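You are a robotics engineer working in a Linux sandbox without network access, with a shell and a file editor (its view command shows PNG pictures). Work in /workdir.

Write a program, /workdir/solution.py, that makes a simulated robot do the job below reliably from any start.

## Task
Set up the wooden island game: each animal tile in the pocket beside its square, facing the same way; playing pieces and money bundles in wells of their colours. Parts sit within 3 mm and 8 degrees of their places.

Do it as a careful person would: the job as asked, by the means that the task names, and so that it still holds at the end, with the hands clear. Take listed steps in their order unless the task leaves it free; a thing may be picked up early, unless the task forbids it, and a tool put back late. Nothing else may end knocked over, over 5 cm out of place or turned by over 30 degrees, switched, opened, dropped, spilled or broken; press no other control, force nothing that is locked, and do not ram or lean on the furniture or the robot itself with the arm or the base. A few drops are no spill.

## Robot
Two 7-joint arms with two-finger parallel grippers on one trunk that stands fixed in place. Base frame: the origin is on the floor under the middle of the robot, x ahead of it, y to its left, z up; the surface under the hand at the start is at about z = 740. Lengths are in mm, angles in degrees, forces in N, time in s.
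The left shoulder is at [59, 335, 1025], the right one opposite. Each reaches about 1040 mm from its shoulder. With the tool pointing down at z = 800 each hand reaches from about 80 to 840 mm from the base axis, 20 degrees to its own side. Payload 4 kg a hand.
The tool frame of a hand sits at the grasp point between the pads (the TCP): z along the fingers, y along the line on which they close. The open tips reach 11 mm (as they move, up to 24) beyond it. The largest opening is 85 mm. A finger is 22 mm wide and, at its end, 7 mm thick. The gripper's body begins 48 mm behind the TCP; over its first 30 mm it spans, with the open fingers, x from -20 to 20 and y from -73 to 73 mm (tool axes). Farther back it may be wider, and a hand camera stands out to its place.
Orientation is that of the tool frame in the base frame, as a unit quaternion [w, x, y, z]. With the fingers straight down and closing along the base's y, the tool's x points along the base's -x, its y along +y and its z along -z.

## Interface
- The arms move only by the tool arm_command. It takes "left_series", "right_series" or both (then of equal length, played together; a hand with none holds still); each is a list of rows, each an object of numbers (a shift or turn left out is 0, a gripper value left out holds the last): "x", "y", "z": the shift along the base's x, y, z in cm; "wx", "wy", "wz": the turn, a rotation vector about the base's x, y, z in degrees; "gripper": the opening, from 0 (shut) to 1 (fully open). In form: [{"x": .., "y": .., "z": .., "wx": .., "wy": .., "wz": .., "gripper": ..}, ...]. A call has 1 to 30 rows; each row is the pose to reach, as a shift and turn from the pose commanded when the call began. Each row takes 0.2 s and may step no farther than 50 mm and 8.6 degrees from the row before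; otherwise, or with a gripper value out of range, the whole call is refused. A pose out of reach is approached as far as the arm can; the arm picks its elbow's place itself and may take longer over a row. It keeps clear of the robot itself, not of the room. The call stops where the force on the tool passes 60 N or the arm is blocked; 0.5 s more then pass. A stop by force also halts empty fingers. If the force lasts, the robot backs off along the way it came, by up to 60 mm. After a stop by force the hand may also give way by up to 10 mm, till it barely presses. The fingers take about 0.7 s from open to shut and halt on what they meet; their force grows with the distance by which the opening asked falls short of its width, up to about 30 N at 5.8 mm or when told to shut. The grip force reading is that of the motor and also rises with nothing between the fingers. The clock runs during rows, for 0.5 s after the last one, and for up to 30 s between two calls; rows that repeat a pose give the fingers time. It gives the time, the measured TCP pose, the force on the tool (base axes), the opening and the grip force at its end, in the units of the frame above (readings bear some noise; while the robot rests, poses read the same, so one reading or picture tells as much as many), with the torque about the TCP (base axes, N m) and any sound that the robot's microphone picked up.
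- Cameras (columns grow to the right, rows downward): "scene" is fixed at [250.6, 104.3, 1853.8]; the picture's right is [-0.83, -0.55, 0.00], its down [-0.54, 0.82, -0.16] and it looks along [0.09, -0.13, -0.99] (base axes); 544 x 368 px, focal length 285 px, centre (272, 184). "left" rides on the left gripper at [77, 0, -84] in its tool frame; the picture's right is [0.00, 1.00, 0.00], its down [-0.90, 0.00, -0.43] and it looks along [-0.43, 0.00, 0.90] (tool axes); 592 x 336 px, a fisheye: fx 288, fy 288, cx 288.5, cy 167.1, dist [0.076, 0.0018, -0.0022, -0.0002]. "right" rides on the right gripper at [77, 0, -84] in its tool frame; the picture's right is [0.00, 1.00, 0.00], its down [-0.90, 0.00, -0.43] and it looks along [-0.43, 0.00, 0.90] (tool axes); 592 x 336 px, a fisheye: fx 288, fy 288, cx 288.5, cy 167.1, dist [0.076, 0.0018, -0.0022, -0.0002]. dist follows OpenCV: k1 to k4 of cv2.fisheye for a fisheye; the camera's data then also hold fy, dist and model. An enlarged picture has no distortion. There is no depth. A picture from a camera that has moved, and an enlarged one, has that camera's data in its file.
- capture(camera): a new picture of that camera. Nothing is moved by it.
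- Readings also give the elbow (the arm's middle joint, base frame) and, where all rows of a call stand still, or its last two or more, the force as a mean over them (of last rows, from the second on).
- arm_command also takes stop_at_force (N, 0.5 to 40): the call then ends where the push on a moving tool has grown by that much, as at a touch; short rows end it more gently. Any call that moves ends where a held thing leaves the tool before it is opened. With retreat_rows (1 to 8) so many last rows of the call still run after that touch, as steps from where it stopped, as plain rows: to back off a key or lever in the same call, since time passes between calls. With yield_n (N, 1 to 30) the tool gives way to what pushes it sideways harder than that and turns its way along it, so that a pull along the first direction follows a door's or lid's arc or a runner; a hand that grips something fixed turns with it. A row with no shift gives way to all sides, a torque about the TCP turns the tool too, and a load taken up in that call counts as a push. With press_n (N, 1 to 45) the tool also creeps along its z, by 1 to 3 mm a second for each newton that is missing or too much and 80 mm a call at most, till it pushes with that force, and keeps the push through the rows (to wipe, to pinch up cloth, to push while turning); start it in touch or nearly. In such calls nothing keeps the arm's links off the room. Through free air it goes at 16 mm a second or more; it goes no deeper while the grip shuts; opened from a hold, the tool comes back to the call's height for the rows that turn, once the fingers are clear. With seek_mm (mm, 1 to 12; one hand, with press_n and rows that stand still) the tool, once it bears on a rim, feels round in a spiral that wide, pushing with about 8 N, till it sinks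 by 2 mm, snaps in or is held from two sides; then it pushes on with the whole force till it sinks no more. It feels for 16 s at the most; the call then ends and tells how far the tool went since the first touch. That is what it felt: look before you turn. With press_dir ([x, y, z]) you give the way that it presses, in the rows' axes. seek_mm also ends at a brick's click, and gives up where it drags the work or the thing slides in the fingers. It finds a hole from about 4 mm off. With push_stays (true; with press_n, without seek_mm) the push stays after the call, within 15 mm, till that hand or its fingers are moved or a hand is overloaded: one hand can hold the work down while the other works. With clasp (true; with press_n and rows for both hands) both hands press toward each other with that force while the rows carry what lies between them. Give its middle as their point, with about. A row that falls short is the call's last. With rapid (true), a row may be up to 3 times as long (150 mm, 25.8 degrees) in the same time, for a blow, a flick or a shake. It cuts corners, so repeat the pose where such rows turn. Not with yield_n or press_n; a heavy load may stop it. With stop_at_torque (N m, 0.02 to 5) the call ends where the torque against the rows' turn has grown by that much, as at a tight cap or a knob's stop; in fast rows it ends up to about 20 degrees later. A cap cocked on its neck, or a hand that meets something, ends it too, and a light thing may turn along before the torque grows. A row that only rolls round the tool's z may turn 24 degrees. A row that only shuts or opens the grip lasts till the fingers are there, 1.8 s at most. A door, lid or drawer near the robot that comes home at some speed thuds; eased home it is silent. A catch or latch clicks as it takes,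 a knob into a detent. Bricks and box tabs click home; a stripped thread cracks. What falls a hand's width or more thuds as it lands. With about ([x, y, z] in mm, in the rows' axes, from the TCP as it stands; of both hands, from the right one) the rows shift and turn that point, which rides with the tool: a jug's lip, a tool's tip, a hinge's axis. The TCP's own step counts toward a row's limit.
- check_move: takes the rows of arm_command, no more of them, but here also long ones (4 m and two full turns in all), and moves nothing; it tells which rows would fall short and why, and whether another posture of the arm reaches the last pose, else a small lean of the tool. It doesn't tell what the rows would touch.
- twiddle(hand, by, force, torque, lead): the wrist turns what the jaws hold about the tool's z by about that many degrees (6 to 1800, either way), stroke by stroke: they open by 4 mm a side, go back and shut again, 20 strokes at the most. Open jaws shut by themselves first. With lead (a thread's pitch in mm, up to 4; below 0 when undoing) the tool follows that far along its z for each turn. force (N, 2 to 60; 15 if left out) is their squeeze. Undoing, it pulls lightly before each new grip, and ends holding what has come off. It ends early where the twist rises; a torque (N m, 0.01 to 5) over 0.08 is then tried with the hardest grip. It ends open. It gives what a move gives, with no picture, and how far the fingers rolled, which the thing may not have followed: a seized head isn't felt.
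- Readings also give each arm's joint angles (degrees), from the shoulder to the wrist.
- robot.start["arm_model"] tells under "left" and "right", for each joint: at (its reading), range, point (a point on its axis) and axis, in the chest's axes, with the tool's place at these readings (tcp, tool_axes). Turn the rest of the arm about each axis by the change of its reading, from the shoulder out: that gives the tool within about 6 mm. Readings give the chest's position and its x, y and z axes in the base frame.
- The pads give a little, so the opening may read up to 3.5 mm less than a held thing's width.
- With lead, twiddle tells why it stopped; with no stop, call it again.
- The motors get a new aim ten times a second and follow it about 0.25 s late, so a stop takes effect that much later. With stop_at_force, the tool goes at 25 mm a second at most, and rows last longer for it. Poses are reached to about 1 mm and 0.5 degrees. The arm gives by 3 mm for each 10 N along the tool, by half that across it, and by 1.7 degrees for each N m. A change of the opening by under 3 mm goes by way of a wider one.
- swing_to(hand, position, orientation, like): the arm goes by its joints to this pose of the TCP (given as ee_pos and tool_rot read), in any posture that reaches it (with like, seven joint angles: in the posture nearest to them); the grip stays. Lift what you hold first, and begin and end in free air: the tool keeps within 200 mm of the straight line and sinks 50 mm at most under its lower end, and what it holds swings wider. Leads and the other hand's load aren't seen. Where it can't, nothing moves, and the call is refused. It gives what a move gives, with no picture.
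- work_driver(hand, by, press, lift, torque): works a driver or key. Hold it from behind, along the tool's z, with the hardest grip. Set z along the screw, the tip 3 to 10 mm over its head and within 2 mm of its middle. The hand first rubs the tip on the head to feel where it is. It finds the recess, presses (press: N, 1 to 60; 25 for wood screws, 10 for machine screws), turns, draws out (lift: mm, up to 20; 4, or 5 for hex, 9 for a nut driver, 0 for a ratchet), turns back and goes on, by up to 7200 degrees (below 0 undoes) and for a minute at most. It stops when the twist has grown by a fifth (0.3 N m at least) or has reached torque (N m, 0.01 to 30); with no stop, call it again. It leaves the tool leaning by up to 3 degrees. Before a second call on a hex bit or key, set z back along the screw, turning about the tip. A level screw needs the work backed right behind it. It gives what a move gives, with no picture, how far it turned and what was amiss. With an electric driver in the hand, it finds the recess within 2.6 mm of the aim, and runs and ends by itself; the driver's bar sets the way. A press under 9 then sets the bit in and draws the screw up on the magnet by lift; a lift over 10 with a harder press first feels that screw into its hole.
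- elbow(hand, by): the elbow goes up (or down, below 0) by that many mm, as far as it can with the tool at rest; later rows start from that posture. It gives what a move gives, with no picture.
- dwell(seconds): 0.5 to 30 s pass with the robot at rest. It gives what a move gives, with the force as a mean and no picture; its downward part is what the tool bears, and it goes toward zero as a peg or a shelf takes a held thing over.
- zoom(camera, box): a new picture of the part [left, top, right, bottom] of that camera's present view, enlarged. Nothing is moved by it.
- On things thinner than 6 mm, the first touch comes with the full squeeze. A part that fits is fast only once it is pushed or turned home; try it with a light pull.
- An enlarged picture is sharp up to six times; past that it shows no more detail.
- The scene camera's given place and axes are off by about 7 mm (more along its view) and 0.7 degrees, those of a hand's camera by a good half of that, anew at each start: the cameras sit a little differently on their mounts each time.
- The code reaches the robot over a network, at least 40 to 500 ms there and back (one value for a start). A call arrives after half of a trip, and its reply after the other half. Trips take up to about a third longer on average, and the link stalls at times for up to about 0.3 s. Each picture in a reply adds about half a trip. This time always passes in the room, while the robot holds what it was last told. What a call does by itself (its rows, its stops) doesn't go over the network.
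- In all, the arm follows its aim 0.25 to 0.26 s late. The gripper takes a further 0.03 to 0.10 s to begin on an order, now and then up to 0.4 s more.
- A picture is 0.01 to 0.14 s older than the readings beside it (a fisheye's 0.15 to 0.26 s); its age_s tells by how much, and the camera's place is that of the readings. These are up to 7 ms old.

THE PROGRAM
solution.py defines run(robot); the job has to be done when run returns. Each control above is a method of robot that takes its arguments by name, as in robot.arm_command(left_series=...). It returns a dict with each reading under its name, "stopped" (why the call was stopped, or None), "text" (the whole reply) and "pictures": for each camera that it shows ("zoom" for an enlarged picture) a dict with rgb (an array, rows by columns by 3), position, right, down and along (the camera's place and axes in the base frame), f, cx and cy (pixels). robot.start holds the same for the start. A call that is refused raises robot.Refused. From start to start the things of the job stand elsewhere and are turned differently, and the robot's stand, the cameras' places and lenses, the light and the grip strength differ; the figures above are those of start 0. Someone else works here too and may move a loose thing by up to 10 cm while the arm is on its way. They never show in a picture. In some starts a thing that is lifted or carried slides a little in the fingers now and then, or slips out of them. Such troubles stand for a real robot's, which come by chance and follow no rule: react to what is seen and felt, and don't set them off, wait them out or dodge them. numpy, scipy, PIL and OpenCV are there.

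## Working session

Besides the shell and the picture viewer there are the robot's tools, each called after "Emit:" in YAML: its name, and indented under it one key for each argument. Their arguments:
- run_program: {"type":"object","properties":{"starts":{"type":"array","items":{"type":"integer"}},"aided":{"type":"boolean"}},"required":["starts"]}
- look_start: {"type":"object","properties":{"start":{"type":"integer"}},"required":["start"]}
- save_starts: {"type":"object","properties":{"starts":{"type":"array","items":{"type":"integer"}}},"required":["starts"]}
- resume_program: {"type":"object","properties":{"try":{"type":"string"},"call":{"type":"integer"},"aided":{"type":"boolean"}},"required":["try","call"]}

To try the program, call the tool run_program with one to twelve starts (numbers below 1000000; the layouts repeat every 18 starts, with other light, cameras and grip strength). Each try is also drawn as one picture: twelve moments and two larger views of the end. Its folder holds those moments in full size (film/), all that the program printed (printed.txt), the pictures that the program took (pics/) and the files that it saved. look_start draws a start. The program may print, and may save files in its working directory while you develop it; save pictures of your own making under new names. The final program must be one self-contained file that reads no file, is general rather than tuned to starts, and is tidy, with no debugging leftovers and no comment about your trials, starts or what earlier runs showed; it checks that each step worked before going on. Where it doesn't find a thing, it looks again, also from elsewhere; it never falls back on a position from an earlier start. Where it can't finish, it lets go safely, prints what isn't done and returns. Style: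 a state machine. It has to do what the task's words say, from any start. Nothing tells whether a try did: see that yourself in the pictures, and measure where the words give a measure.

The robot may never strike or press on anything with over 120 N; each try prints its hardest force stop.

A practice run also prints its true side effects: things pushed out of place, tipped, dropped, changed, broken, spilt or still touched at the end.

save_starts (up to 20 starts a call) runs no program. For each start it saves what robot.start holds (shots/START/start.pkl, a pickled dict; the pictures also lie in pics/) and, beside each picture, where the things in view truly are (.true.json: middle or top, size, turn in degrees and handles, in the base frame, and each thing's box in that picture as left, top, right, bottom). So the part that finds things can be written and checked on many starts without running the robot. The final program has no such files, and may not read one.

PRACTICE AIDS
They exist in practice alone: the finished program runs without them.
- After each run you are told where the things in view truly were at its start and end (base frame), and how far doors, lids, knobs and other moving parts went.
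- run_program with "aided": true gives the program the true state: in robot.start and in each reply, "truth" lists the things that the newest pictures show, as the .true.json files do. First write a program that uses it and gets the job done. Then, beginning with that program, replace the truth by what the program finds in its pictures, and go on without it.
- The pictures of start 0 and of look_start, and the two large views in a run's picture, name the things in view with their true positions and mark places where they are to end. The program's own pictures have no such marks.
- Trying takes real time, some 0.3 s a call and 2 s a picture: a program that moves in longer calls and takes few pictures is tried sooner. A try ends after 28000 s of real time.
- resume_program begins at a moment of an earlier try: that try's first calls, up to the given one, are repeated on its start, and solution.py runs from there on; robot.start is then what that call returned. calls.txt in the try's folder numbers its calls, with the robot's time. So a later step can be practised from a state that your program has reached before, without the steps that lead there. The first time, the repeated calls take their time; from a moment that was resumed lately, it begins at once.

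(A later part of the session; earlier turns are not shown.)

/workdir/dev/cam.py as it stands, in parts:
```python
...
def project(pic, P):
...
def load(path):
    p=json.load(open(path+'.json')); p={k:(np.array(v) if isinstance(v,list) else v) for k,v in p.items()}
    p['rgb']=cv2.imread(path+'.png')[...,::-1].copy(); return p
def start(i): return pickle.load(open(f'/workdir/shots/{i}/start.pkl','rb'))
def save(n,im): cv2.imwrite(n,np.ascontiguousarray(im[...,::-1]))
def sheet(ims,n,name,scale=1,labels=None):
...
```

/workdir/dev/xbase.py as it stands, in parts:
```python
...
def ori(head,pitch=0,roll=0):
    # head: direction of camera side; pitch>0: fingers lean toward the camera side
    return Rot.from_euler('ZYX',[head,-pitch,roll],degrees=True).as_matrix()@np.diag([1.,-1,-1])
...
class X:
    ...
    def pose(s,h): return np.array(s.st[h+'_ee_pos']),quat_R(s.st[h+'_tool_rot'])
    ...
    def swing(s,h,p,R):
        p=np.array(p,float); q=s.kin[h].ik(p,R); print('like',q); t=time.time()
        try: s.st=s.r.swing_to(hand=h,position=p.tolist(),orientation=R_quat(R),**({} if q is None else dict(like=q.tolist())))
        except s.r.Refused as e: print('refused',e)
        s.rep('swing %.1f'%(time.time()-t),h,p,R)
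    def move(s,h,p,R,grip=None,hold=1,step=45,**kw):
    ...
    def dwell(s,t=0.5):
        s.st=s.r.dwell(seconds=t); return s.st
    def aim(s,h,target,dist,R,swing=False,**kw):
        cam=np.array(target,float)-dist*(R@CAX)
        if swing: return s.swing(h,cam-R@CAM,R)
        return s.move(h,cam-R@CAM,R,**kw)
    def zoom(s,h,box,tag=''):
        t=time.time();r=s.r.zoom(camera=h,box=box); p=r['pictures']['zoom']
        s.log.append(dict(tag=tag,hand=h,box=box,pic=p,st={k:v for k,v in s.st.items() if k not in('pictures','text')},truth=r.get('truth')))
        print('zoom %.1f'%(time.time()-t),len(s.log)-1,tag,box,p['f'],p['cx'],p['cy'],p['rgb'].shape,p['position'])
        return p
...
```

View /tmp/a.png

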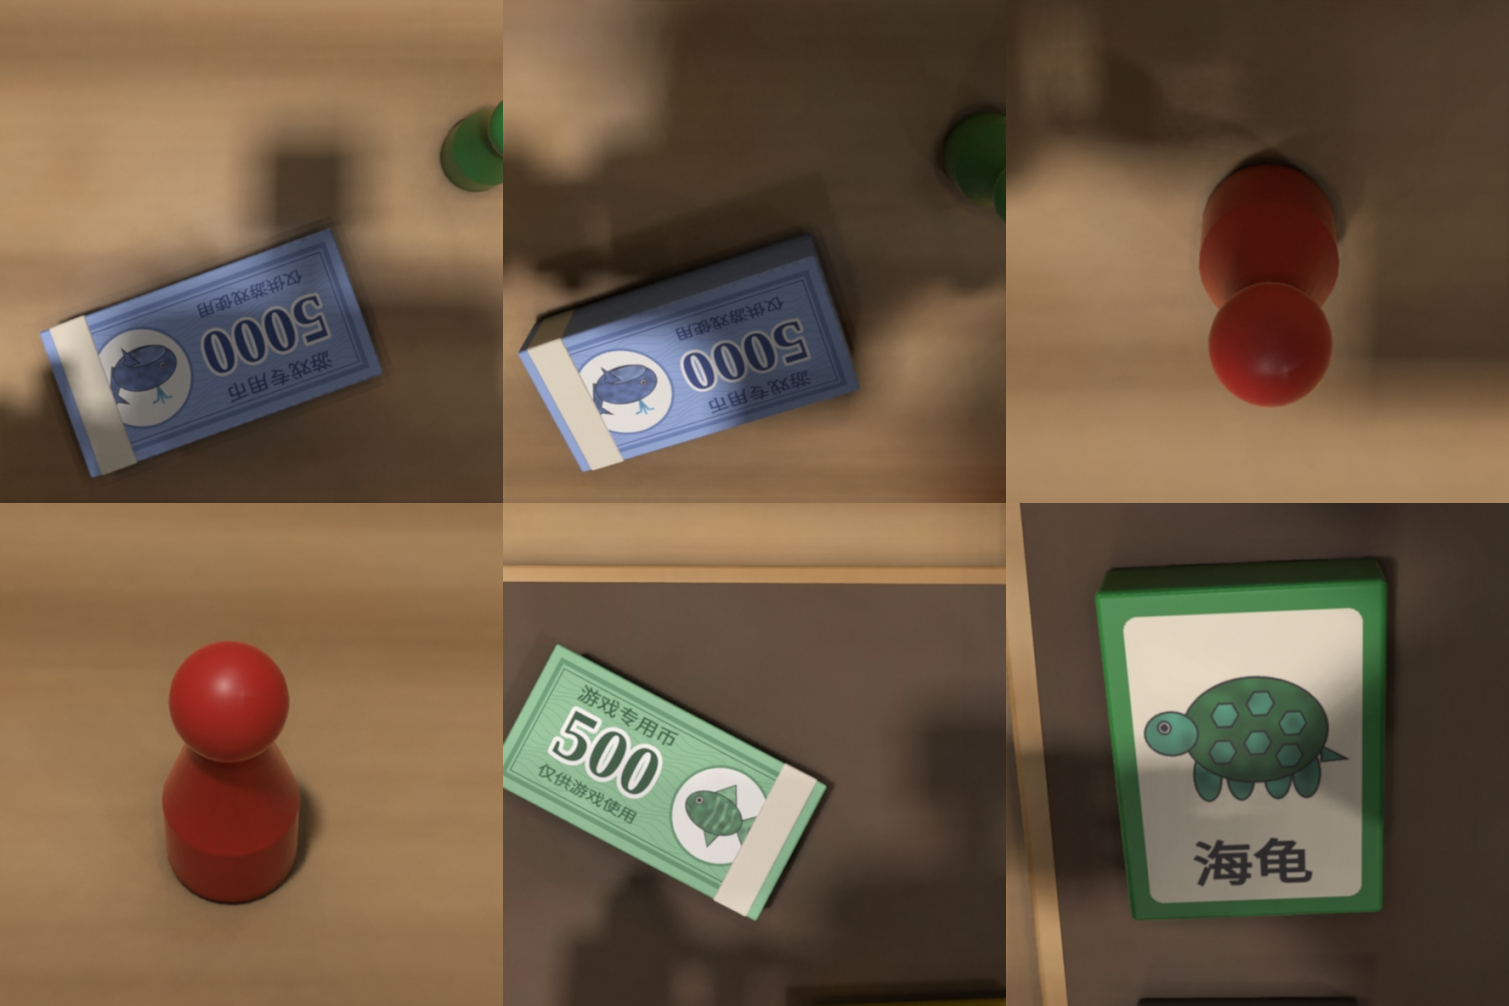

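View /tmp/b.png

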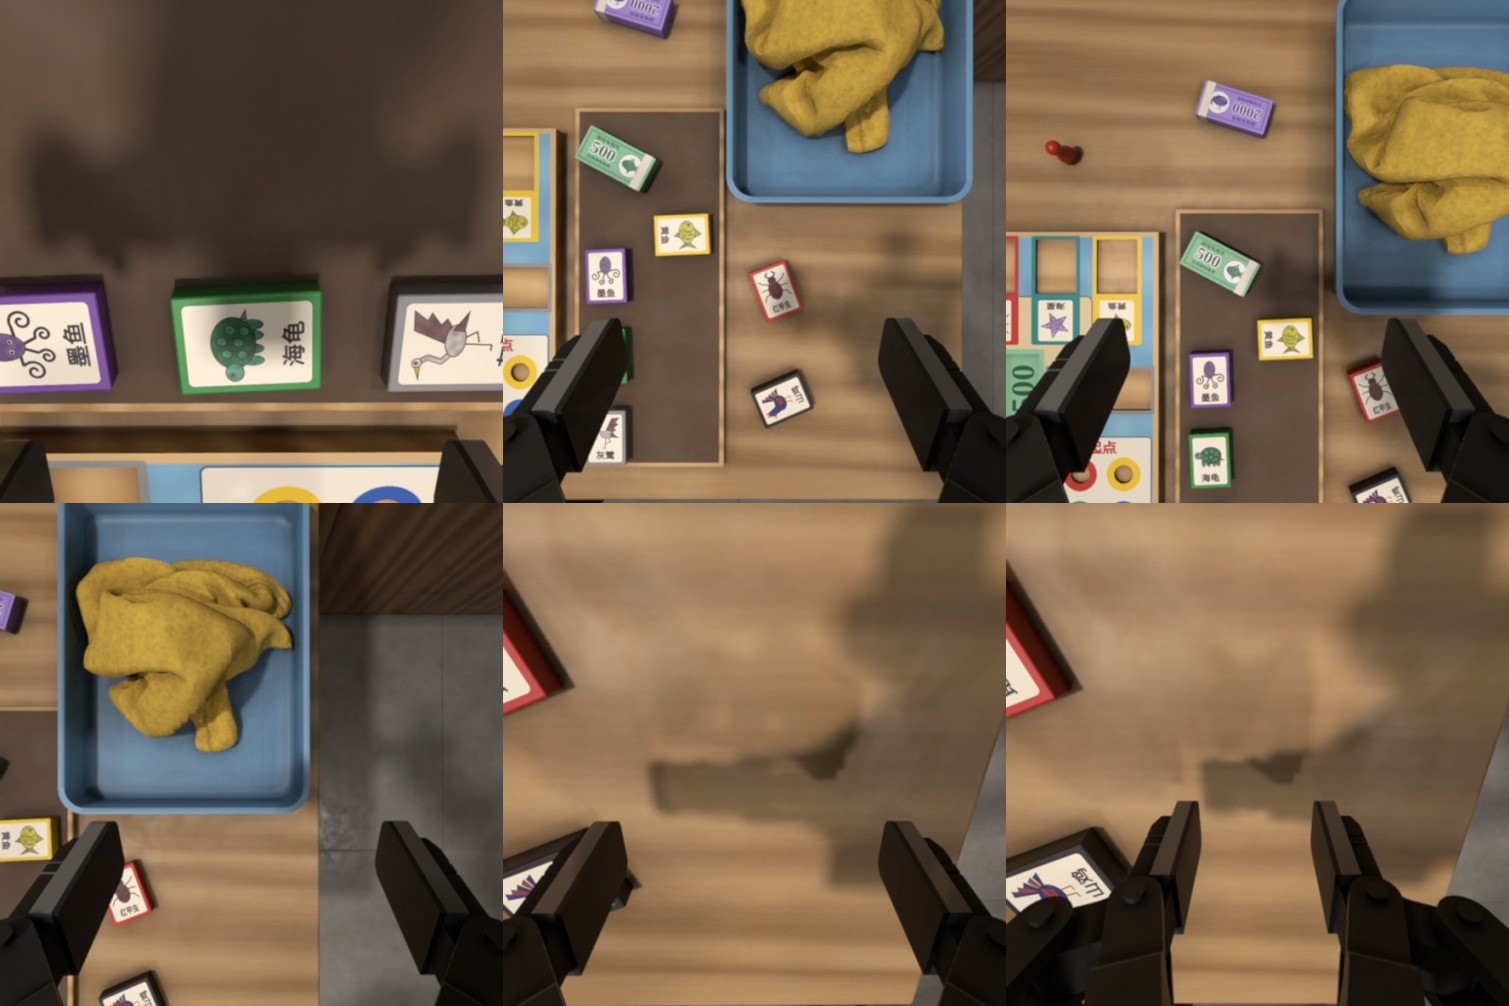

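```bash
cd /workdir/dev; cat > sfm.py <<'EOF'
from cam import *
from scipy.optimize import least_squares
np.set_printoptions(precision=3,suppress=True,linewidth=160)
L=pickle.load(open('../runs/005_start0/x1.pkl','rb'))[:20]
P=[l['pic'] for l in L]
def rv(w): return cv2.Rodrigues(np.asarray(w,float))[0]
def camT(p,x,extra=None):
    R=np.stack([p['right'],p['down'],p['along']],1); u,_,v=np.linalg.svd(R); R=u@v
    t=p['position']+R@x[:3]; R=R@rv(x[3:6]/1000)
    if extra is not None: t=t+R@extra[:3]; R=R@rv(extra[3:]/1000)
    return R,t
def fixed(p,x,extra=None):
    R,t=camT(p,x,extra); q=dict(p); q.update(position=t,right=R[:,0],down=R[:,1],along=R[:,2],f=p['f']*(1+x[7]/1000),cx=p['cx']-.5,cy=p['cy']-.5); return q
def back(p,uv,z):
    d=(uv[:,:1]-p['cx'])/p['f']*p['right']+(uv[:,1:]-p['cy'])/p['f']*p['down']+p['along']
    return p['position']+d*((z-p['position'][2])/d[:,2:])
if __name__=='__main__':
    sift=cv2.SIFT_create(contrastThreshold=0.03,enable_precise_upscale=True); F=[]
    for p in P:
        k,d=sift.detectAndCompute(cv2.cvtColor(p['rgb'],cv2.COLOR_RGB2GRAY),None)
        uv=np.array([a.pt for a in k]); w=back(p,uv,750); ok=(w[:,0]>318)&(w[:,0]<635)&(abs(w[:,1]-20)<215)&(np.array([a.size for a in k])<10)&~((abs(w[:,0]-475)<42)&(abs(w[:,1]-15)<110))
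        F.append((uv[ok],d[ok],w[ok]))
    M=[]
    for i in range(20):
        for j in range(i):
            m=cv2.BFMatcher().knnMatch(F[i][1],F[j][1],k=2)
            m=np.array([(a.queryIdx,a.trainIdx) for a,b in m if a.distance<0.7*b.distance and np.linalg.norm(F[i][2][a.queryIdx]-F[j][2][a.trainIdx])<15])
            if len(m)>8: M.append((i,j,F[i][0][m[:,0]],F[j][0][m[:,1]]))
    print(len(M),sum(len(m[2]) for m in M))
    def res(x):
        Q=[fixed(p,x,None if len(x)==8 else x[8+6*i:14+6*i]) for i,p in enumerate(P)]
        return np.concatenate([(back(Q[i],a,750+x[6])-back(Q[j],b,750+x[6]))[:,:2].ravel() for i,j,a,b in M]+[x[8:]*1.0])
    r=least_squares(res,np.zeros(8),loss='soft_l1',f_scale=0.3); r=least_squares(res,r.x,loss='cauchy',f_scale=0.2); print(r.x,np.median(abs(r.fun)))
    r=least_squares(res,np.r_[r.x,np.zeros(120)],loss='cauchy',f_scale=0.2,max_nfev=20); print(r.x[:8],np.median(abs(r.fun))); print(r.x[8:].reshape(-1,6))
    np.save('sfm.npy',r.x)
EOF
time python3 sfm.py
```

```text
148 15202
[ 0.525 -1.17   2.2    3.068  3.404 -1.42   5.514 -1.276] 0.1465791302940218
[  0.19   -0.545 180.447   3.12    3.983   0.315   0.536  -0.842] 0.011844364898255577
[[  -0.413    0.825   64.895   -0.168   -0.021   -0.088]
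 [   0.105    0.021   64.36    -0.097    0.152   -0.149]
 [  -0.522    0.481   64.439    0.032    0.088   -0.114]
 [   0.351   -0.087   64.543   -0.016    0.036    0.158]
 [   0.192    0.307   64.474    0.079    0.158    0.42 ]
 [  -0.118    0.097   64.343    0.028   -0.034    0.132]
 [  -0.893   -0.073   64.406   -0.006    0.001    0.481]
 [   0.072    2.161   66.215    0.008    0.015   -0.038]
 [-121.144  -86.716   -0.793    0.      -0.014    0.023]
 [ -41.421  -91.047   -0.527   -0.      -0.013    0.403]
 [  41.271  -90.85    -3.274   -0.001    0.005    0.013]
 [ 122.62   -88.406    0.943   -0.001    0.009   -0.012]
 [-121.671  -24.57    -0.045   -0.012   -0.01    -0.003]
 [ -40.354  -25.586   -2.07    -0.004    0.005   -0.041]
 [  40.223  -24.222    0.015   -0.014   -0.019   -0.102]
 [ 122.724  -22.79     0.981   -0.007    0.019    0.109]
 [-121.111   42.506    1.228   -0.005   -0.008   -0.036]
 [ -40.876   37.633   -0.973   -0.005   -0.006    0.025]
 [  40.477   44.743   -2.649   -0.004    0.002   -0.003]
 [ 122.266   41.91    -0.253    0.005    0.01    -0.249]]
real	0m48.737s
user	1m2.524s
sys	0m1.396s
```

```bash
cd /workdir/dev; python3 - <<'EOF'
import re
s=open('sfm.py').read()
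s=s.replace("[:,:2].ravel() for i,j,a,b in M]+[x[8:]*1.0])","[:,:2].ravel()*500/(Q[i]['position'][2]+Q[j]['position'][2]-2*(750+x[6])) for i,j,a,b in M]+[x[8:]*1.0])")
s=s.replace("if len(m)>8: M.append","if len(m)>8: m=m[::max(1,len(m)//30)]; M.append")
s=s.replace("r=least_squares(res,np.r_[r.x,np.zeros(120)],loss='cauchy',f_scale=0.2,max_nfev=20)","g=np.clip(0.5/abs(r.fun),0,1)**2; g=np.r_[g,np.full(120,0.3)]; r=least_squares(lambda x:res(x)*g,np.r_[r.x,np.zeros(120)],max_nfev=8)")
open('sfm.py','w').write(s)
EOF
time python3 sfm.py
python3 - <<'EOF'
import sys; sys.path.insert(0,'/workdir/dev')
from sfm import *
x=np.load('sfm.npy'); S=4
acc=0; W=0
X,Y=np.meshgrid(np.arange(305,645,1/S),np.arange(-210,250,1/S),indexing='ij')
for i in range(8,20):
    q=fixed(P[i],x,x[8+6*i:14+6*i]); uv=project(q,np.stack([X,Y,0*X+750+x[6]],-1)).astype(np.float32)
    im=cv2.remap(q['rgb'],uv[...,0],uv[...,1],cv2.INTER_CUBIC).astype(np.float32)
    w=np.clip(np.minimum(np.minimum(uv[...,0],591-uv[...,0]),np.minimum(uv[...,1],540-uv[...,1])),0,None)[...,None]**4
    acc=acc+im*w; W=W+w
m=(acc/(W+1e-9)).clip(0,255).astype(np.uint8); save('mosaic.png',m); print(m.shape)
EOF
```

```text
148 5069
[ 0.635 -1.269  2.027  2.711  3.028 -1.18   5.571 -0.911] 0.1515925440072216
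[ 0.318 -1.185  2.2    2.931  3.93  -0.282  5.349 -0.843] 0.0603282227641313
[[-0.033  0.023  0.119  0.255  0.168 -0.013]
 [-0.135 -0.064 -0.02   0.207  0.372 -0.148]
 [-0.11  -0.055 -0.015  0.261 -0.153 -0.088]
 [ 0.038  0.122  0.052 -0.11   0.033  0.176]
 [ 0.024  0.173 -0.093  0.474  0.044  0.295]
 [ 0.067  0.163 -0.036  0.279 -0.242 -0.017]
 [ 0.083 -0.077 -0.174  0.043 -0.057  0.366]
 [-0.19   0.086  0.081  0.312 -0.185 -0.186]
 [-0.1    0.143 -0.058 -0.176 -0.188  0.373]
 [-0.079  0.117  0.201  0.177 -0.015  0.758]
 [ 0.101  0.048  0.061 -0.027  0.263 -0.013]
 [ 0.021 -0.102  0.004 -0.107  0.191 -0.456]
 [ 0.126  0.015 -0.196 -0.719  0.037  0.276]
 [-0.146  0.067  0.277 -0.028 -0.143 -0.161]
 [-0.09   0.121  0.015 -0.283  0.07   0.363]
 [ 0.012 -0.338  0.076 -0.491  0.645 -0.384]
 [-0.025 -0.036  0.313 -0.139 -0.188 -0.492]
 [ 0.118 -0.1   -0.303 -0.374 -0.159 -0.039]
 [ 0.085 -0.209  0.046 -0.017 -0.211  0.157]
 [ 0.233 -0.096 -0.35   0.461 -0.284 -0.767]]
(1360, 1840, 3)
real	0m18.156s
user	0m24.308s
sys	0m0.744s
```

View /workdir/dev/mosaic.png

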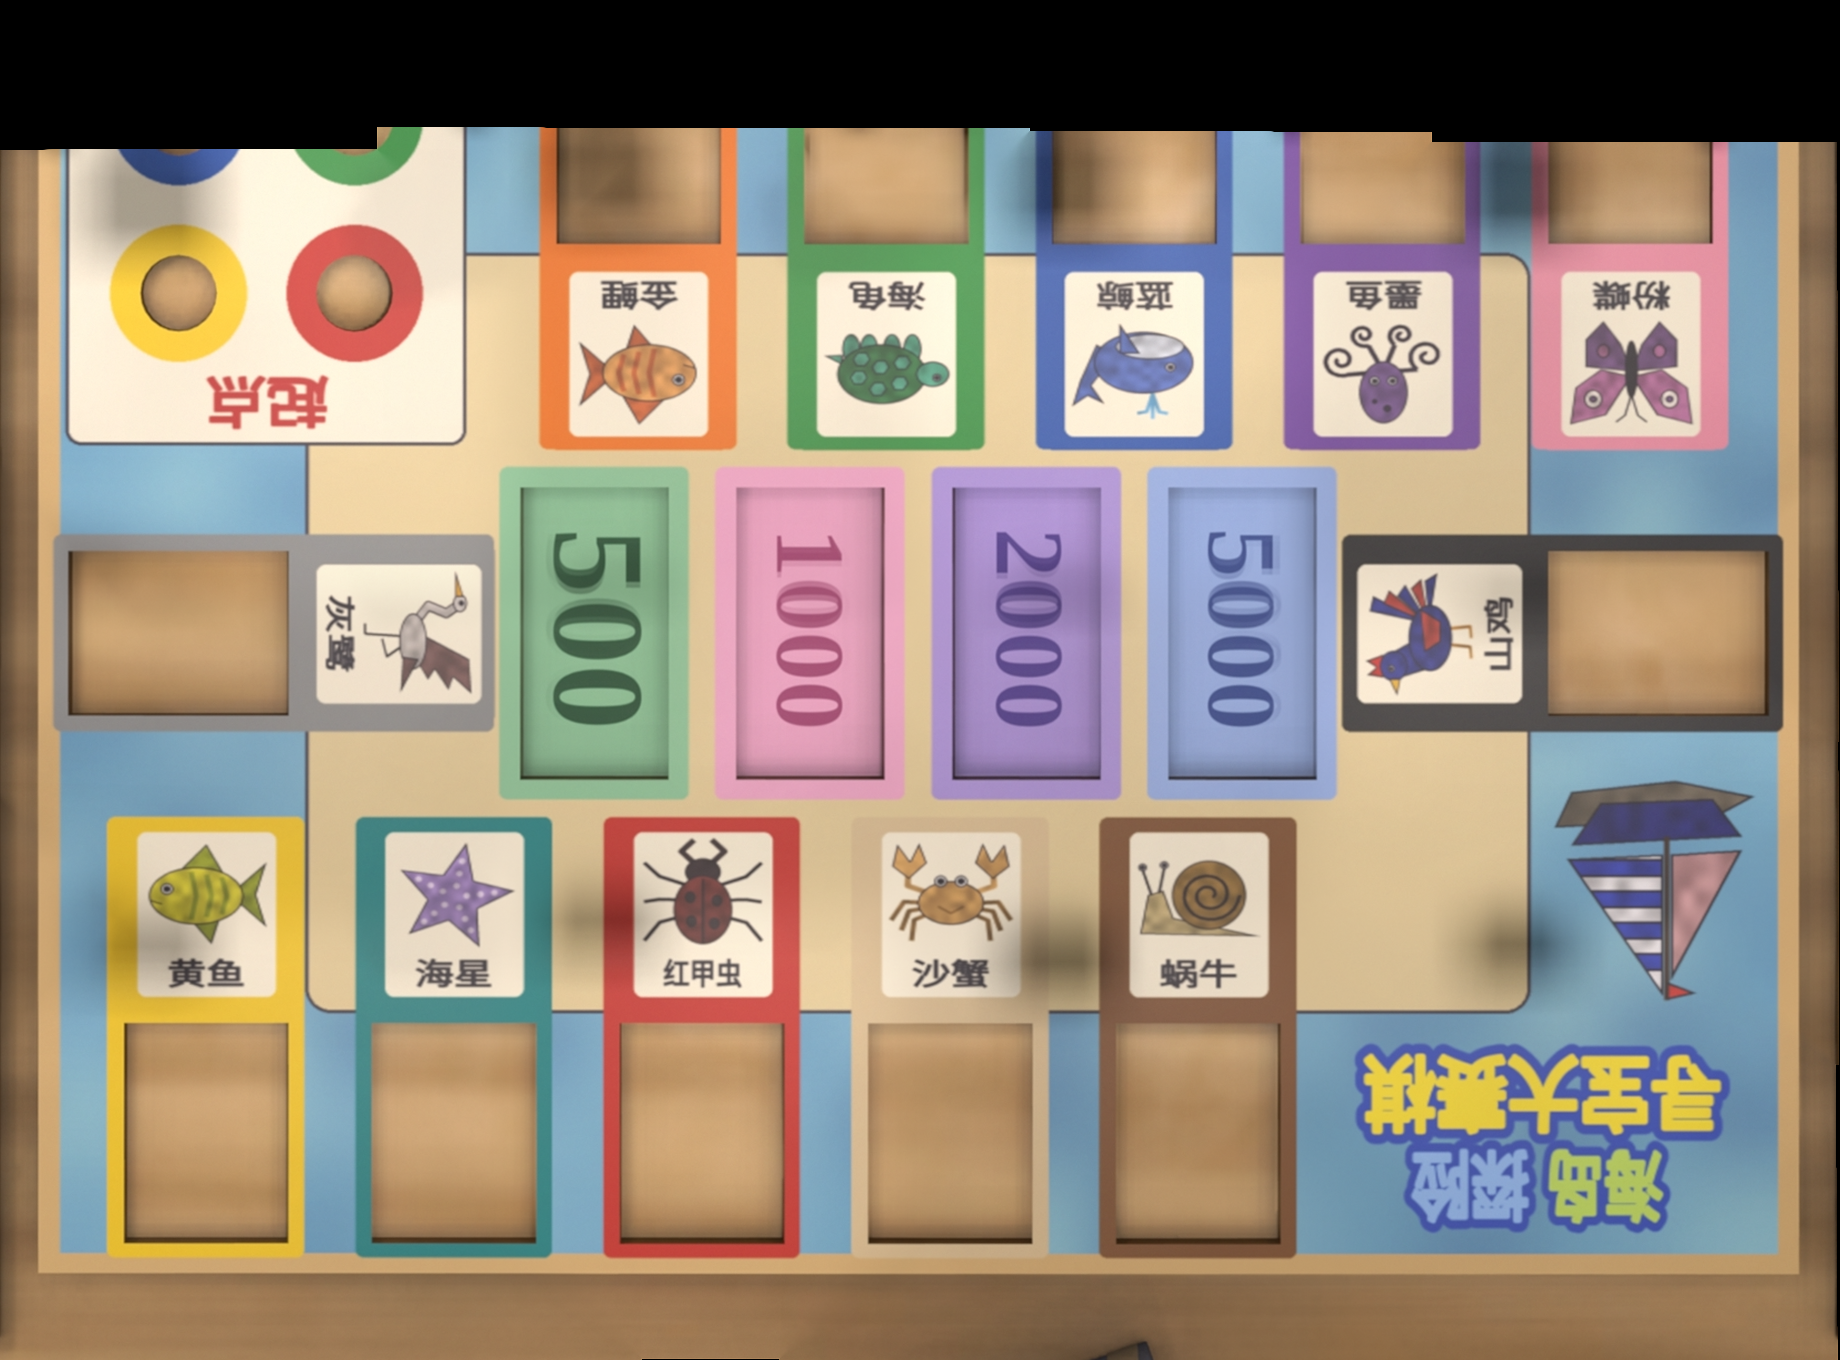

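```bash
cd /workdir; cat > dev/x2.py <<'EOF'
def run(robot):
    x=X(robot); h='right'
    # gripper seen from the other hand
    x.swing('right',[500,-100,950],ori(0))
    R=ori(-90,64.5)
    x.aim('left',[510,-100,1030],330,ori(-90,100),swing=True); x.dwell()
    x.zoom('left',[120,0,456,336],'grip side')
    x.move(h,[500,-100,950],ori(-90+180)); x.dwell()
    x.zoom('left',[120,0,456,336],'grip front85')
    for g in (50,25):
        x.move(h,[500,-100,950],ori(90),grip=g,hold=4)
        x.zoom('left',[120,0,456,336],'grip front')
    x.swing('left',[350,600,1061],ori(60))
    def touch(px,py,z0,name,hd=0):
        x.move(h,[px,py,z0+60],ori(hd),grip=0,hold=2)
        x.move(h,[px,py,z0+30],ori(hd),hold=3)
        x.move(h,[px,py,z0+10],ori(hd),step=1,hold=0,stop_at_force=2)
        x.dwell(); print('touch',name,x.st['right_ee_pos'],x.st['right_force'])
        x.move(h,[px,py,z0+70],ori(hd))
    x.swing(h,[463,-100,900],ori(0))
    touch(420,-150,755,'board')
    touch(338,-50,750,'pocket')
    touch(463,-61,750,'money well')
    touch(590,-230,753,'rim')
    touch(400,-330,749,'tray')
    touch(690,-120+170,755,'bundle')
    x.swing(h,[463,0,800],ori(20))
    p=np.array([463,0,800.])
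    def raw(d,w=(0,0,0),n=3):
        x.st=robot.arm_command(right_series=[dict(x=d[0]/10,y=d[1]/10,z=d[2]/10,wx=w[0],wy=w[1],wz=w[2])]*n)
    for d in ([.3,0,0],[.3,0,0],[.3,0,0],[-.3,0,0],[-.3,0,0],[-.3,0,0],[0,.5,0],[0,.5,0],[0,-.5,0],[0,-.5,0],[1,0,0],[-1,0,0],[0,1,0],[0,-1,0],[2,0,0],[-2,0,0],[0,0,-5],[0,0,-5],[0,0,10],[0,0,-10],[0,0,0],[0,0,0],[30,0,0],[0,0,0],[0,30,0],[0,0,0]):
        p0,R0=x.pose(h); raw(d); p1,R1=x.pose(h); x.dwell(); p2,R2=x.pose(h); x.dwell(1); p3,R3=x.pose(h)
        print('fine',d,p1-p0,p2-p0,p3-p0,Rot.from_matrix(R3@R0.T).as_rotvec(degrees=True))
    x.save('x2.pkl')
EOF
cat dev/xbase.py dev/x2.py > solution.py
```

```text
(no output)
```

Emit:
run_program:
  starts: [0]
  aided: true

```text
start 0: the program ran to its end; ended at 183 s after 122 calls; force stops 0; side effects: none; picture: runs/006_start0/film.png
truly, at the start (base frame, mm): pink moth tile middle [483.0, 451.0, 746.0], turned -25.0 degrees; purple squid tile middle [475.0, -253.0, 755.0], turned -88.0 degrees; blue whale tile middle [315.0, 293.0, 755.0], turned -92.0 degrees; green turtle tile middle [395.0, -253.0, 755.0], turned -87.0 degrees; orange carp tile middle [382.0, 296.0, 755.0], turned -90.0 degrees; grey heron tile middle [315.0, -253.0, 755.0], turned -89.0 degrees; yellow fish tile middle [516.0, -328.0, 755.0], turned -178.0 degrees; teal starfish tile middle [326.0, 406.0, 755.0], turned 24.0 degrees; red beetle tile middle [459.0, -422.0, 746.0], turned -69.0 degrees; beige crab tile middle [475.0, 293.0, 755.0], turned -93.0 degrees; brown snail tile middle [404.0, 436.0, 746.0], turned 81.0 degrees; black hen tile middle [348.0, -428.0, 746.0], turned 23.0 degrees; red playing piece middle [703.0, -104.0, 760.0], turned 54.0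 degrees; yellow playing piece middle [750.0, 255.0, 760.0], turned 97.0 degrees; green playing piece middle [725.0, -16.0, 760.0], turned -7.0 degrees; blue playing piece middle [592.0, 289.0, 769.0], turned 7.0 degrees
truly, at the end (base frame, mm): pink moth tile middle [483.0, 451.0, 746.0], turned -25.0 degrees; purple squid tile middle [475.0, -253.0, 755.0], turned -88.0 degrees; blue whale tile middle [315.0, 293.0, 755.0], turned -92.0 degrees; green turtle tile middle [395.0, -253.0, 755.0], turned -87.0 degrees; orange carp tile middle [382.0, 296.0, 755.0], turned -90.0 degrees; grey heron tile middle [315.0, -253.0, 755.0], turned -89.0 degrees; yellow fish tile middle [516.0, -328.0, 755.0], turned -178.0 degrees; teal starfish tile middle [326.0, 406.0, 755.0], turned 24.0 degrees; red beetle tile middle [459.0, -422.0, 746.0], turned -69.0 degrees; beige crab tile middle [475.0, 293.0, 755.0], turned -93.0 degrees; brown snail tile middle [404.0, 436.0, 746.0], turned 81.0 degrees; black hen tile middle [348.0, -428.0, 746.0], turned 23.0 degrees; red playing piece middle [703.0, -104.0, 760.0], turned 54.0 degrees; yellow playing piece middle [750.0, 255.0, 760.0], turned 97.0 degrees; green playing piece middle [725.0, -16.0, 760.0], turned -7.0 degrees; blue playing piece middle [592.0, 289.0, 769.0], turned 7.0 degrees
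d in row 7 (right hand): the force on the tool changed by as much as was asked; the commanded pose now lies on the row's line, as far along as the tool got t 76.4
touch bundle [688.8, 48.5, 779.9] [0.2, 0.2, 1.2]
move 2.2 right [690.  50. 825.] err [ -2.5   0.1 -22.7] [ 0.34 -0.57 -0.11] j [31.2, 82.2, 7.2, 2.1, -7.2, 95.1, -31.0] F [0.7, -0.7, 0.3] gap 0.0 None t 79.0
like [ 27.34  46.26 -20.    88.86  19.34  48.32 -34.59]
swing 4.9 right [463.   0. 800.] err [ 0.1  0.5 -0.1] [-0.32 -0.17  0.04] j [28.9, 46.0, -17.6, 88.7, 17.3, 48.2, -33.1] F [0.5, -0.8, -0.4] gap 0.0 None t 83.5
fine [0.3, 0, 0] [ 0.  -0.3 -0.4] [ 0.1 -0.3 -0.3] [ 0.1 -0.3 -0.3] [-0.02  0.11 -0.11]
fine [0.3, 0, 0] [0.4 0.2 0.4] [0.5 0.3 0.6] [0.5 0.3 0.5] [0. 0. 0.]
fine [0.3, 0, 0] [-0.1  0.   0. ] [-0.1  0.   0. ] [0. 0. 0.] [0. 0. 0.]
fine [-0.3, 0, 0] [0. 0. 0.] [ 0.4 -1.   0.2] [ 0.4 -1.   0.2] [0. 0. 0.]
fine [-0.3, 0, 0] [-0.5  0.7  0. ] [-0.5  0.7  0. ] [-0.5  0.7  0. ] [0. 0. 0.]
fine [-0.3, 0, 0] [-0.4  1.3  0.2] [-0.4  1.3  0.2] [-0.4  1.3  0.2] [0. 0. 0.]
fine [0, 0.5, 0] [0. 0. 0.] [0. 0. 0.] [0. 0. 0.] [0. 0. 0.]
fine [0, 0.5, 0] [0. 0. 0.] [0. 0. 0.] [0. 0. 0.] [0. 0. 0.]
fine [0, -0.5, 0] [0. 0. 0.] [0. 0. 0.] [0. 0. 0.] [0. 0. 0.]
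fine [0, -0.5, 0] [ 0.4 -1.  -0.2] [ 0.4 -1.  -0.2] [ 0.4 -1.  -0.2] [0. 0. 0.]
fine [1, 0, 0] [0. 0. 0.] [0. 0. 0.] [0. 0. 0.] [0. 0. 0.]
fine [-1, 0, 0] [-0.7 -0.6  0.2] [-0.7 -0.6  0.1] [-0.7 -0.6  0.1] [0. 0. 0.]
fine [0, 1, 0] [ 0.3  1.6 -0.3] [ 0.3  1.6 -0.1] [ 0.3  1.6 -0.2] [0. 0. 0.]
fine [0, -1, 0] [-0.1 -1.8  0.4] [-0.2 -1.8  0.3] [-0.2 -1.8  0.3] [0. 0. 0.]
fine [2, 0, 0] [ 2.2  0.  -0.3] [ 2.3  0.  -0.1] [ 2.2  0.1 -0.2] [0. 0. 0.]
fine [-2, 0, 0] [-1.9  0.1  0.4] [-2.   0.1  0.2] [-2.   0.1  0.3] [0. 0. 0.]
fine [0, 0, -5] [-0.6 -0.8 -5.4] [-0.6 -0.8 -5.3] [-0.6 -0.8 -5.3] [0. 0. 0.]
fine [0, 0, -5] [-0.8 -0.3 -5.4] [-0.7 -0.3 -5.3] [-0.7 -0.3 -5.3] [0. 0. 0.]
fine [0, 0, 10] [ 1.   1.1 10.2] [ 0.9  1.  10.1] [ 0.9  1.  10.1] [0. 0. 0.]
fine [0, 0, -10] [  0.1  -1.1 -10.7] [  0.2  -1.  -10.5] [  0.2  -1.  -10.6] [0. 0. 0.]
fine [0, 0, 0] [0. 0. 0.] [0. 0. 0.] [0. 0. 0.] [0. 0. 0.]
fine [0, 0, 0] [0. 0. 0.] [0. 0. 0.] [0. 0. 0.] [0. 0. 0.]
fine [30, 0, 0] [31.2  0.8 -1.5] [31.2  0.8 -1.3] [31.1  0.8 -1.4] [0. 0. 0.]
fine [0, 0, 0] [0. 0. 0.] [0. 0. 0.] [ 0.1 -0.1  0. ] [0. 0. 0.]
fine [0, 30, 0] [ 1.8 30.5  0.7] [ 1.9 30.6  1. ] [ 1.9 30.6  0.9] [-0.    0.    0.11]
fine [0, 0, 0] [0. 0. 0.] [0. 0. 0.] [ 0.  -0.1  0. ] [0. 0. 0.]
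```

```bash
cd /workdir; grep -v fine runs/006_start0/printed.txt | cut -c1-170 | head -48; cd dev; python3 -c "
from cam import *
L=pickle.load(open('../runs/006_start0/x2.pkl','rb'))
sheet([l['pic']['rgb'] for l in L],2,'/tmp/a.png',1)
"
```

```text
like [ 15.09  31.67 -20.    83.85  11.31  66.47 -36.87]
swing 9.1 right [ 500. -100.  950.] err [ 0.3  0.1 -0.1] [0.23 0.   0.11] j [16.2, 31.4, -17.9, 84.0, 9.9, 66.1, -35.7] F [-0.4, 0.3, 0.1] gap 85.4 None t 9.7
like [-25.31  53.6  -20.   103.43 -75.89  90.29 152.39]
refused it found no way there; nothing moved
swing 0.9 left [ 510.    121.85 1057.19] err [-35.6  143.05   3.81] [ 76.58 -76.58 -64.26] j [-15.0, 18.3, -33.1, 84.9, 10.1, 79.8, 161.5] F [0.5, -0.4, 0.6] gap 85.3 Non
zoom 2.9 0 grip side [120, 0, 456, 336] 416.2 296.9 293.8 (592, 592, 3) [ 397.8  265.2 1145.9]
move 3.3 right [ 500. -100.  950.] err [-0.6  0.3  0.5] [ 0.08 -0.24 -0.16] j [3.5, 35.9, -40.8, 83.7, 24.3, 69.2, 42.4] F [-1.1, 1.3, 0.8] gap 85.4 None t 14.1
zoom 2.2 1 grip front85 [120, 0, 456, 336] 416.2 296.9 293.8 (592, 592, 3) [ 397.8  265.2 1145.8]
move 1.5 right [ 500. -100.  950.] err [ 0.3 -0.8  1. ] [-0.08 -0.08  0.08] j [3.5, 36.0, -40.8, 83.3, 24.3, 69.6, 42.8] F [0.4, 0.0, -0.2] gap 50.4 None t 16.9
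zoom 1.9 2 grip front [120, 0, 456, 336] 416.2 296.9 293.8 (592, 592, 3) [ 397.8  265.2 1145.8]
move 1.5 right [ 500. -100.  950.] err [-0.1  0.  -0.2] [-0.08 -0.08  0.08] j [3.7, 36.1, -40.7, 83.5, 24.3, 69.4, 42.6] F [0.7, 0.2, -0.4] gap 25.2 None t 18.6
zoom 1.9 3 grip front [120, 0, 456, 336] 416.2 296.9 293.8 (592, 592, 3) [ 397.8  265.2 1145.9]
like [-58.79  13.4  -20.    89.27   4.65  78.15 -21.66]
swing 9.9 left [ 350.  600. 1061.] err [ 0.1  0.4 -0.2] [ 0.14  0.21 -0.16] j [-56.1, 13.2, -16.8, 89.3, 4.1, 78.1, -20.9] F [-0.1, -0.3, -0.6] gap 85.3 None t 28.6
like [ 16.3   31.29 -20.    95.16  12.42  55.74 -40.64]
swing 4.8 right [ 463. -100.  900.] err [ 0.2  0.  -0.1] [0.11 0.23 0.11] j [17.7, 31.1, -17.7, 95.1, 10.8, 55.7, -39.0] F [-0.7, 1.0, 0.7] gap 25.2 None t 33.5
move 2.0 right [ 420. -150.  815.] err [-2.  -0.2 -0.9] [-0.11 -0.34 -0.34] j [15.0, 33.1, -16.4, 113.3, 16.0, 35.5, -42.3] F [-0.3, -1.1, 0.8] gap 0.0 None t 35.1
move 2.0 right [ 420. -150.  785.] err [-1.  -0.7 -0.6] [0.   0.34 0.11] j [15.7, 37.0, -15.0, 113.9, 17.2, 31.4, -42.4] F [0.0, 0.0, -0.4] gap 0.0 None t 36.4
move 1.7 right [ 420. -150.  765.] err [ 1.4  0.2 15. ] [0.   0.34 0.11] j [15.9, 37.7, -14.7, 113.6, 17.3, 30.9, -42.5] F [-0.5, -0.4, -0.4] gap 0.0 stopped in row 7 (ri
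touch board [421.4, -149.8, 780.0] [0.1, 1.1, -0.4]
move 1.4 right [ 420. -150.  825.] err [ 1.4  1.  -0.8] [-0.11 -0.46  0.23] j [14.7, 32.2, -16.7, 112.2, 15.2, 37.4, -40.9] F [0.0, -0.6, 0.3] gap 0.0 None t 40.6
move 2.4 right [338. -50. 810.] err [ 1.9 -2.   2. ] [ 0.23  0.11 -0.23] j [33.7, 32.8, -15.0, 114.5, 14.0, 34.3, -58.1] F [0.5, -0.9, -0.5] gap 0.0 None t 42.2
move 1.4 right [338. -50. 780.] err [-1.8  1.  -2.8] [-0.34  0.   -0.11] j [36.7, 37.1, -12.3, 115.6, 15.7, 29.1, -60.5] F [0.4, 0.4, 0.3] gap 0.0 None t 43.6
move 1.8 right [338. -50. 760.] err [-1.8  0.9 15.8] [-0.34  0.   -0.11] j [36.7, 37.2, -12.2, 115.7, 15.7, 28.8, -60.5] F [0.6, -0.3, 1.0] gap 0.0 stopped in row 6 (righ
touch pocket [336.2, -49.1, 775.9] [0.1, -0.4, -0.4]
move 1.6 right [338. -50. 820.] err [-0.4  0.3  0. ] [ 0.34 -0.11  0.34] j [34.1, 31.6, -15.1, 114.4, 13.4, 35.3, -57.5] F [-0.2, 0.5, 0.5] gap 0.0 None t 47.4
move 1.7 right [463. -61. 810.] err [-1.  -0.2  0.6] [0.11 0.23 0.  ] j [24.3, 40.9, -14.5, 96.6, 13.3, 44.4, -44.9] F [-0.1, -0.8, -0.5] gap 0.0 None t 49.0
move 1.2 right [463. -61. 780.] err [-3.1 -1.4 -0.2] [-0.34 -0.23  0.  ] j [25.6, 43.6, -12.8, 98.4, 14.5, 39.6, -46.2] F [0.0, 0.3, -0.5] gap 0.0 None t 50.3
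move 2.4 right [463. -61. 760.] err [ 1.1 -0.1 15.9] [-0.34 -0.23  0.  ] j [25.6, 44.4, -12.7, 97.6, 14.5, 39.7, -46.0] F [0.2, 0.1, 0.9] gap 0.0 stopped in row 6 (right 
touch money well [464.1, -61.0, 775.9] [-0.3, -0.2, 0.3]
move 1.0 right [463. -61. 820.] err [ 1.4 -0.2 -0.6] [0.23 0.   0.  ] j [24.3, 40.0, -14.3, 96.0, 12.7, 45.4, -44.3] F [0.4, 0.0, -0.6] gap 0.0 None t 54.2
move 2.1 right [ 590. -230.  813.] err [-1.6  2.3  2.6] [0.23 0.11 0.  ] j [2.4, 45.8, -14.5, 84.3, 13.0, 51.6, -20.8] F [-0.1, 0.3, -0.5] gap 0.0 None t 56.2
move 1.6 right [ 590. -230.  783.] err [ 2.  -0.2  5.7] [ 0.   -0.23  0.  ] j [2.7, 48.3, -13.6, 84.9, 13.6, 48.2, -20.9] F [-0.7, 0.7, 8.3] gap 0.0 None t 57.5
move 1.8 right [ 590. -230.  763.] err [ 2.8 -1.  25.9] [ 0.   -0.11  0.  ] j [2.6, 48.4, -13.6, 84.8, 13.6, 48.3, -20.8] F [-0.3, -0.1, 0.4] gap 0.0 stopped in row 2 (ri
touch rim [591.7, -231.6, 788.8] [1.0, 0.1, -0.2]
move 0.9 right [ 590. -230.  823.] err [1.  0.8 0.6] [-0.23  0.23  0.  ] j [2.7, 45.4, -14.0, 83.2, 12.7, 53.2, -20.4] F [-0.3, -0.7, 1.0] gap 0.0 None t 60.5
move 1.8 right [ 400. -330.  809.] err [-1.4 -0.7  0.2] [ 0.   -0.34  0.  ] j [-10.7, 28.4, -13.6, 125.1, 14.0, 27.7, -13.8] F [0.3, 0.8, 0.0] gap 0.0 None t 62.5
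move 1.2 right [ 400. -330.  779.] err [ 0.1 -0.3 -0.8] [0.11 0.34 0.  ] j [-8.8, 33.3, -11.3, 125.4, 15.6, 23.0, -15.1] F [-0.3, 0.3, -0.4] gap 0.0 None t 63.9
move 1.9 right [ 400. -330.  759.] err [-0.3  0.5 13.8] [0.11 0.34 0.  ] j [-8.2, 34.1, -10.7, 125.7, 15.9, 21.9, -15.5] F [0.1, 0.0, 0.0] gap 0.0 stopped in row 7 (right
touch tray [399.8, -329.5, 772.8] [-0.2, -0.4, -0.9]
move 1.1 right [ 400. -330.  819.] err [ 0.8 -1.7  1.4] [ 0.   -0.23  0.  ] j [-11.3, 27.0, -14.3, 124.0, 13.0, 30.2, -12.7] F [-0.3, -0.7, 0.7] gap 0.0 None t 68.0
move 3.1 right [690.  50. 815.] err [-5.4 -3.3 -0.9] [ 0.   -0.23  0.  ] j [30.9, 81.5, -7.3, 2.1, 7.3, 96.2, -31.2] F [-0.4, 0.7, 0.2] gap 0.0 None t 71.6
move 2.5 right [690.  50. 785.] err [-1.2 -2.1 -0.9] [ 0.11 -0.34 -0.11] j [30.9, 83.9, -1.0, 1.8, 1.1, 94.0, -31.1] F [-1.4, -1.1, -1.0] gap 0.0 None t 73.9
move 2.4 right [690.  50. 765.] err [-1.3 -1.6 14.9] [-0.11 -0.34 -0.11] j [31.1, 84.4, 5.2, 1.2, -4.9, 94.1, -31.1] F [-1.1, 0.4, 0.8] gap 0.0 stopped in row 7 (right ha
touch bundle [688.8, 48.5, 779.9] [0.2, 0.2, 1.2]
move 2.2 right [690.  50. 825.] err [ -2.5   0.1 -22.7] [ 0.34 -0.57 -0.11] j [31.2, 82.2, 7.2, 2.1, -7.2, 95.1, -31.0] F [0.7, -0.7, 0.3] gap 0.0 None t 79.0
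like [ 27.34  46.26 -20.    88.86  19.34  48.32 -34.59]
swing 4.9 right [463.   0. 800.] err [ 0.1  0.5 -0.1] [-0.32 -0.17  0.04] j [28.9, 46.0, -17.6, 88.7, 17.3, 48.2, -33.1] F [0.5, -0.8, -0.4] gap 0.0 None t 83.5
```

View /tmp/a.png

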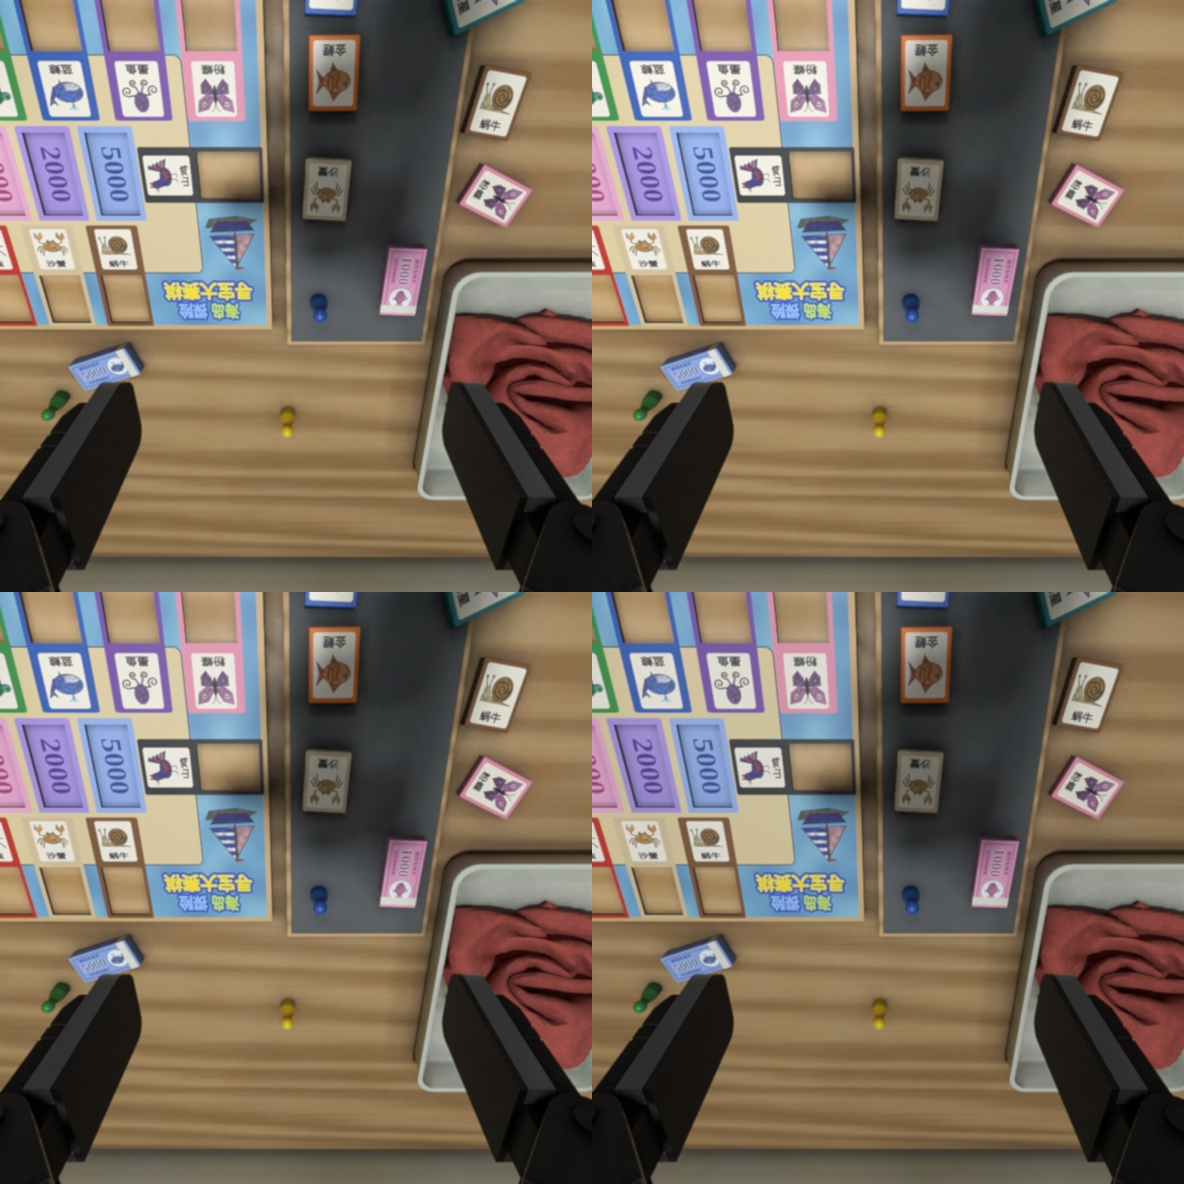

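```bash
cd /workdir; cat > dev/x3.py <<'EOF'
def proj(pic,P):
    d=np.array(P)-pic['position']; return pic['cx']+pic['f']*(d@pic['right'])/(d@pic['along']),pic['cy']+pic['f']*(d@pic['down'])/(d@pic['along'])
def run(robot):
    x=X(robot); h='right'; sc=robot.start['pictures']['scene']
    x.swing('left',[350,650,1000],ori(60))
    p=np.array([380,110,1150.])
    def shot(tag):
        x.dwell(); u,v=proj(sc,p-70*x.pose(h)[1][:,2]); x.zoom('scene',[int(u-70),int(v-47),int(u+70),int(v+47)],tag)
    z=np.array([np.cos(1.0),np.sin(1.0),0]); up=np.array([0,0,1.])
    R=np.stack([up,np.cross(z,up),z],1)
    x.swing(h,p,R); shot('front85')
    for g in (50,25):
        x.move(h,p,R,grip=g,hold=4); shot('front')
    R2=np.stack([np.cross(z,up),-up,z],1)
    x.move(h,p,R2); shot('side')
    x.move(h,p,R2,grip=85,hold=4)
    x.swing(h,[400,-300,1000],ori(0))
    for hand,ys in (('right',(-450,-150)),('left',(450,150))):
        if hand=='left': x.swing('right',[350,-650,1000],ori(-60))
        for yy in ys:
            for xx in (330,650):
                x.aim(hand,[xx,yy,750],400,ori(0,25.5 if xx>400 else 12),swing=True); x.dwell()
                x.zoom(hand,[120,0,456,220],'survey')
    h='left'
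    for t in ([315,293,762],[382,296,762],[475,293,762],[483,451,753],[326,406,762]):
        x.aim(h,t,170,ori(-60,0),swing=True); x.dwell(); x.zoom(h,[220,97,360,237],'tile')
    for hd in (-90,0):
        x.aim(h,[565,375,765],170,ori(hd,10),swing=True); x.dwell(); x.zoom(h,[200,60,380,240],'bundle')
    x.aim(h,[750,255,760],170,ori(0,60),swing=True); x.dwell(); x.zoom(h,[238,117,338,217],'piece')
    x.aim(h,[592,289,769],170,ori(0,15),swing=True); x.dwell(); x.zoom(h,[238,117,338,217],'piece')
    x.aim(h,[592,289,769],170,ori(0,45),swing=True); x.dwell(); x.zoom(h,[238,117,338,217],'piece')
    x.swing('left',[350,650,1000],ori(60))
    x.zoom('scene',[0,0,544,368],'scene')
    x.save('x3.pkl')
EOF
cat dev/xbase.py dev/x3.py > solution.py
```

```text
(no output)
```

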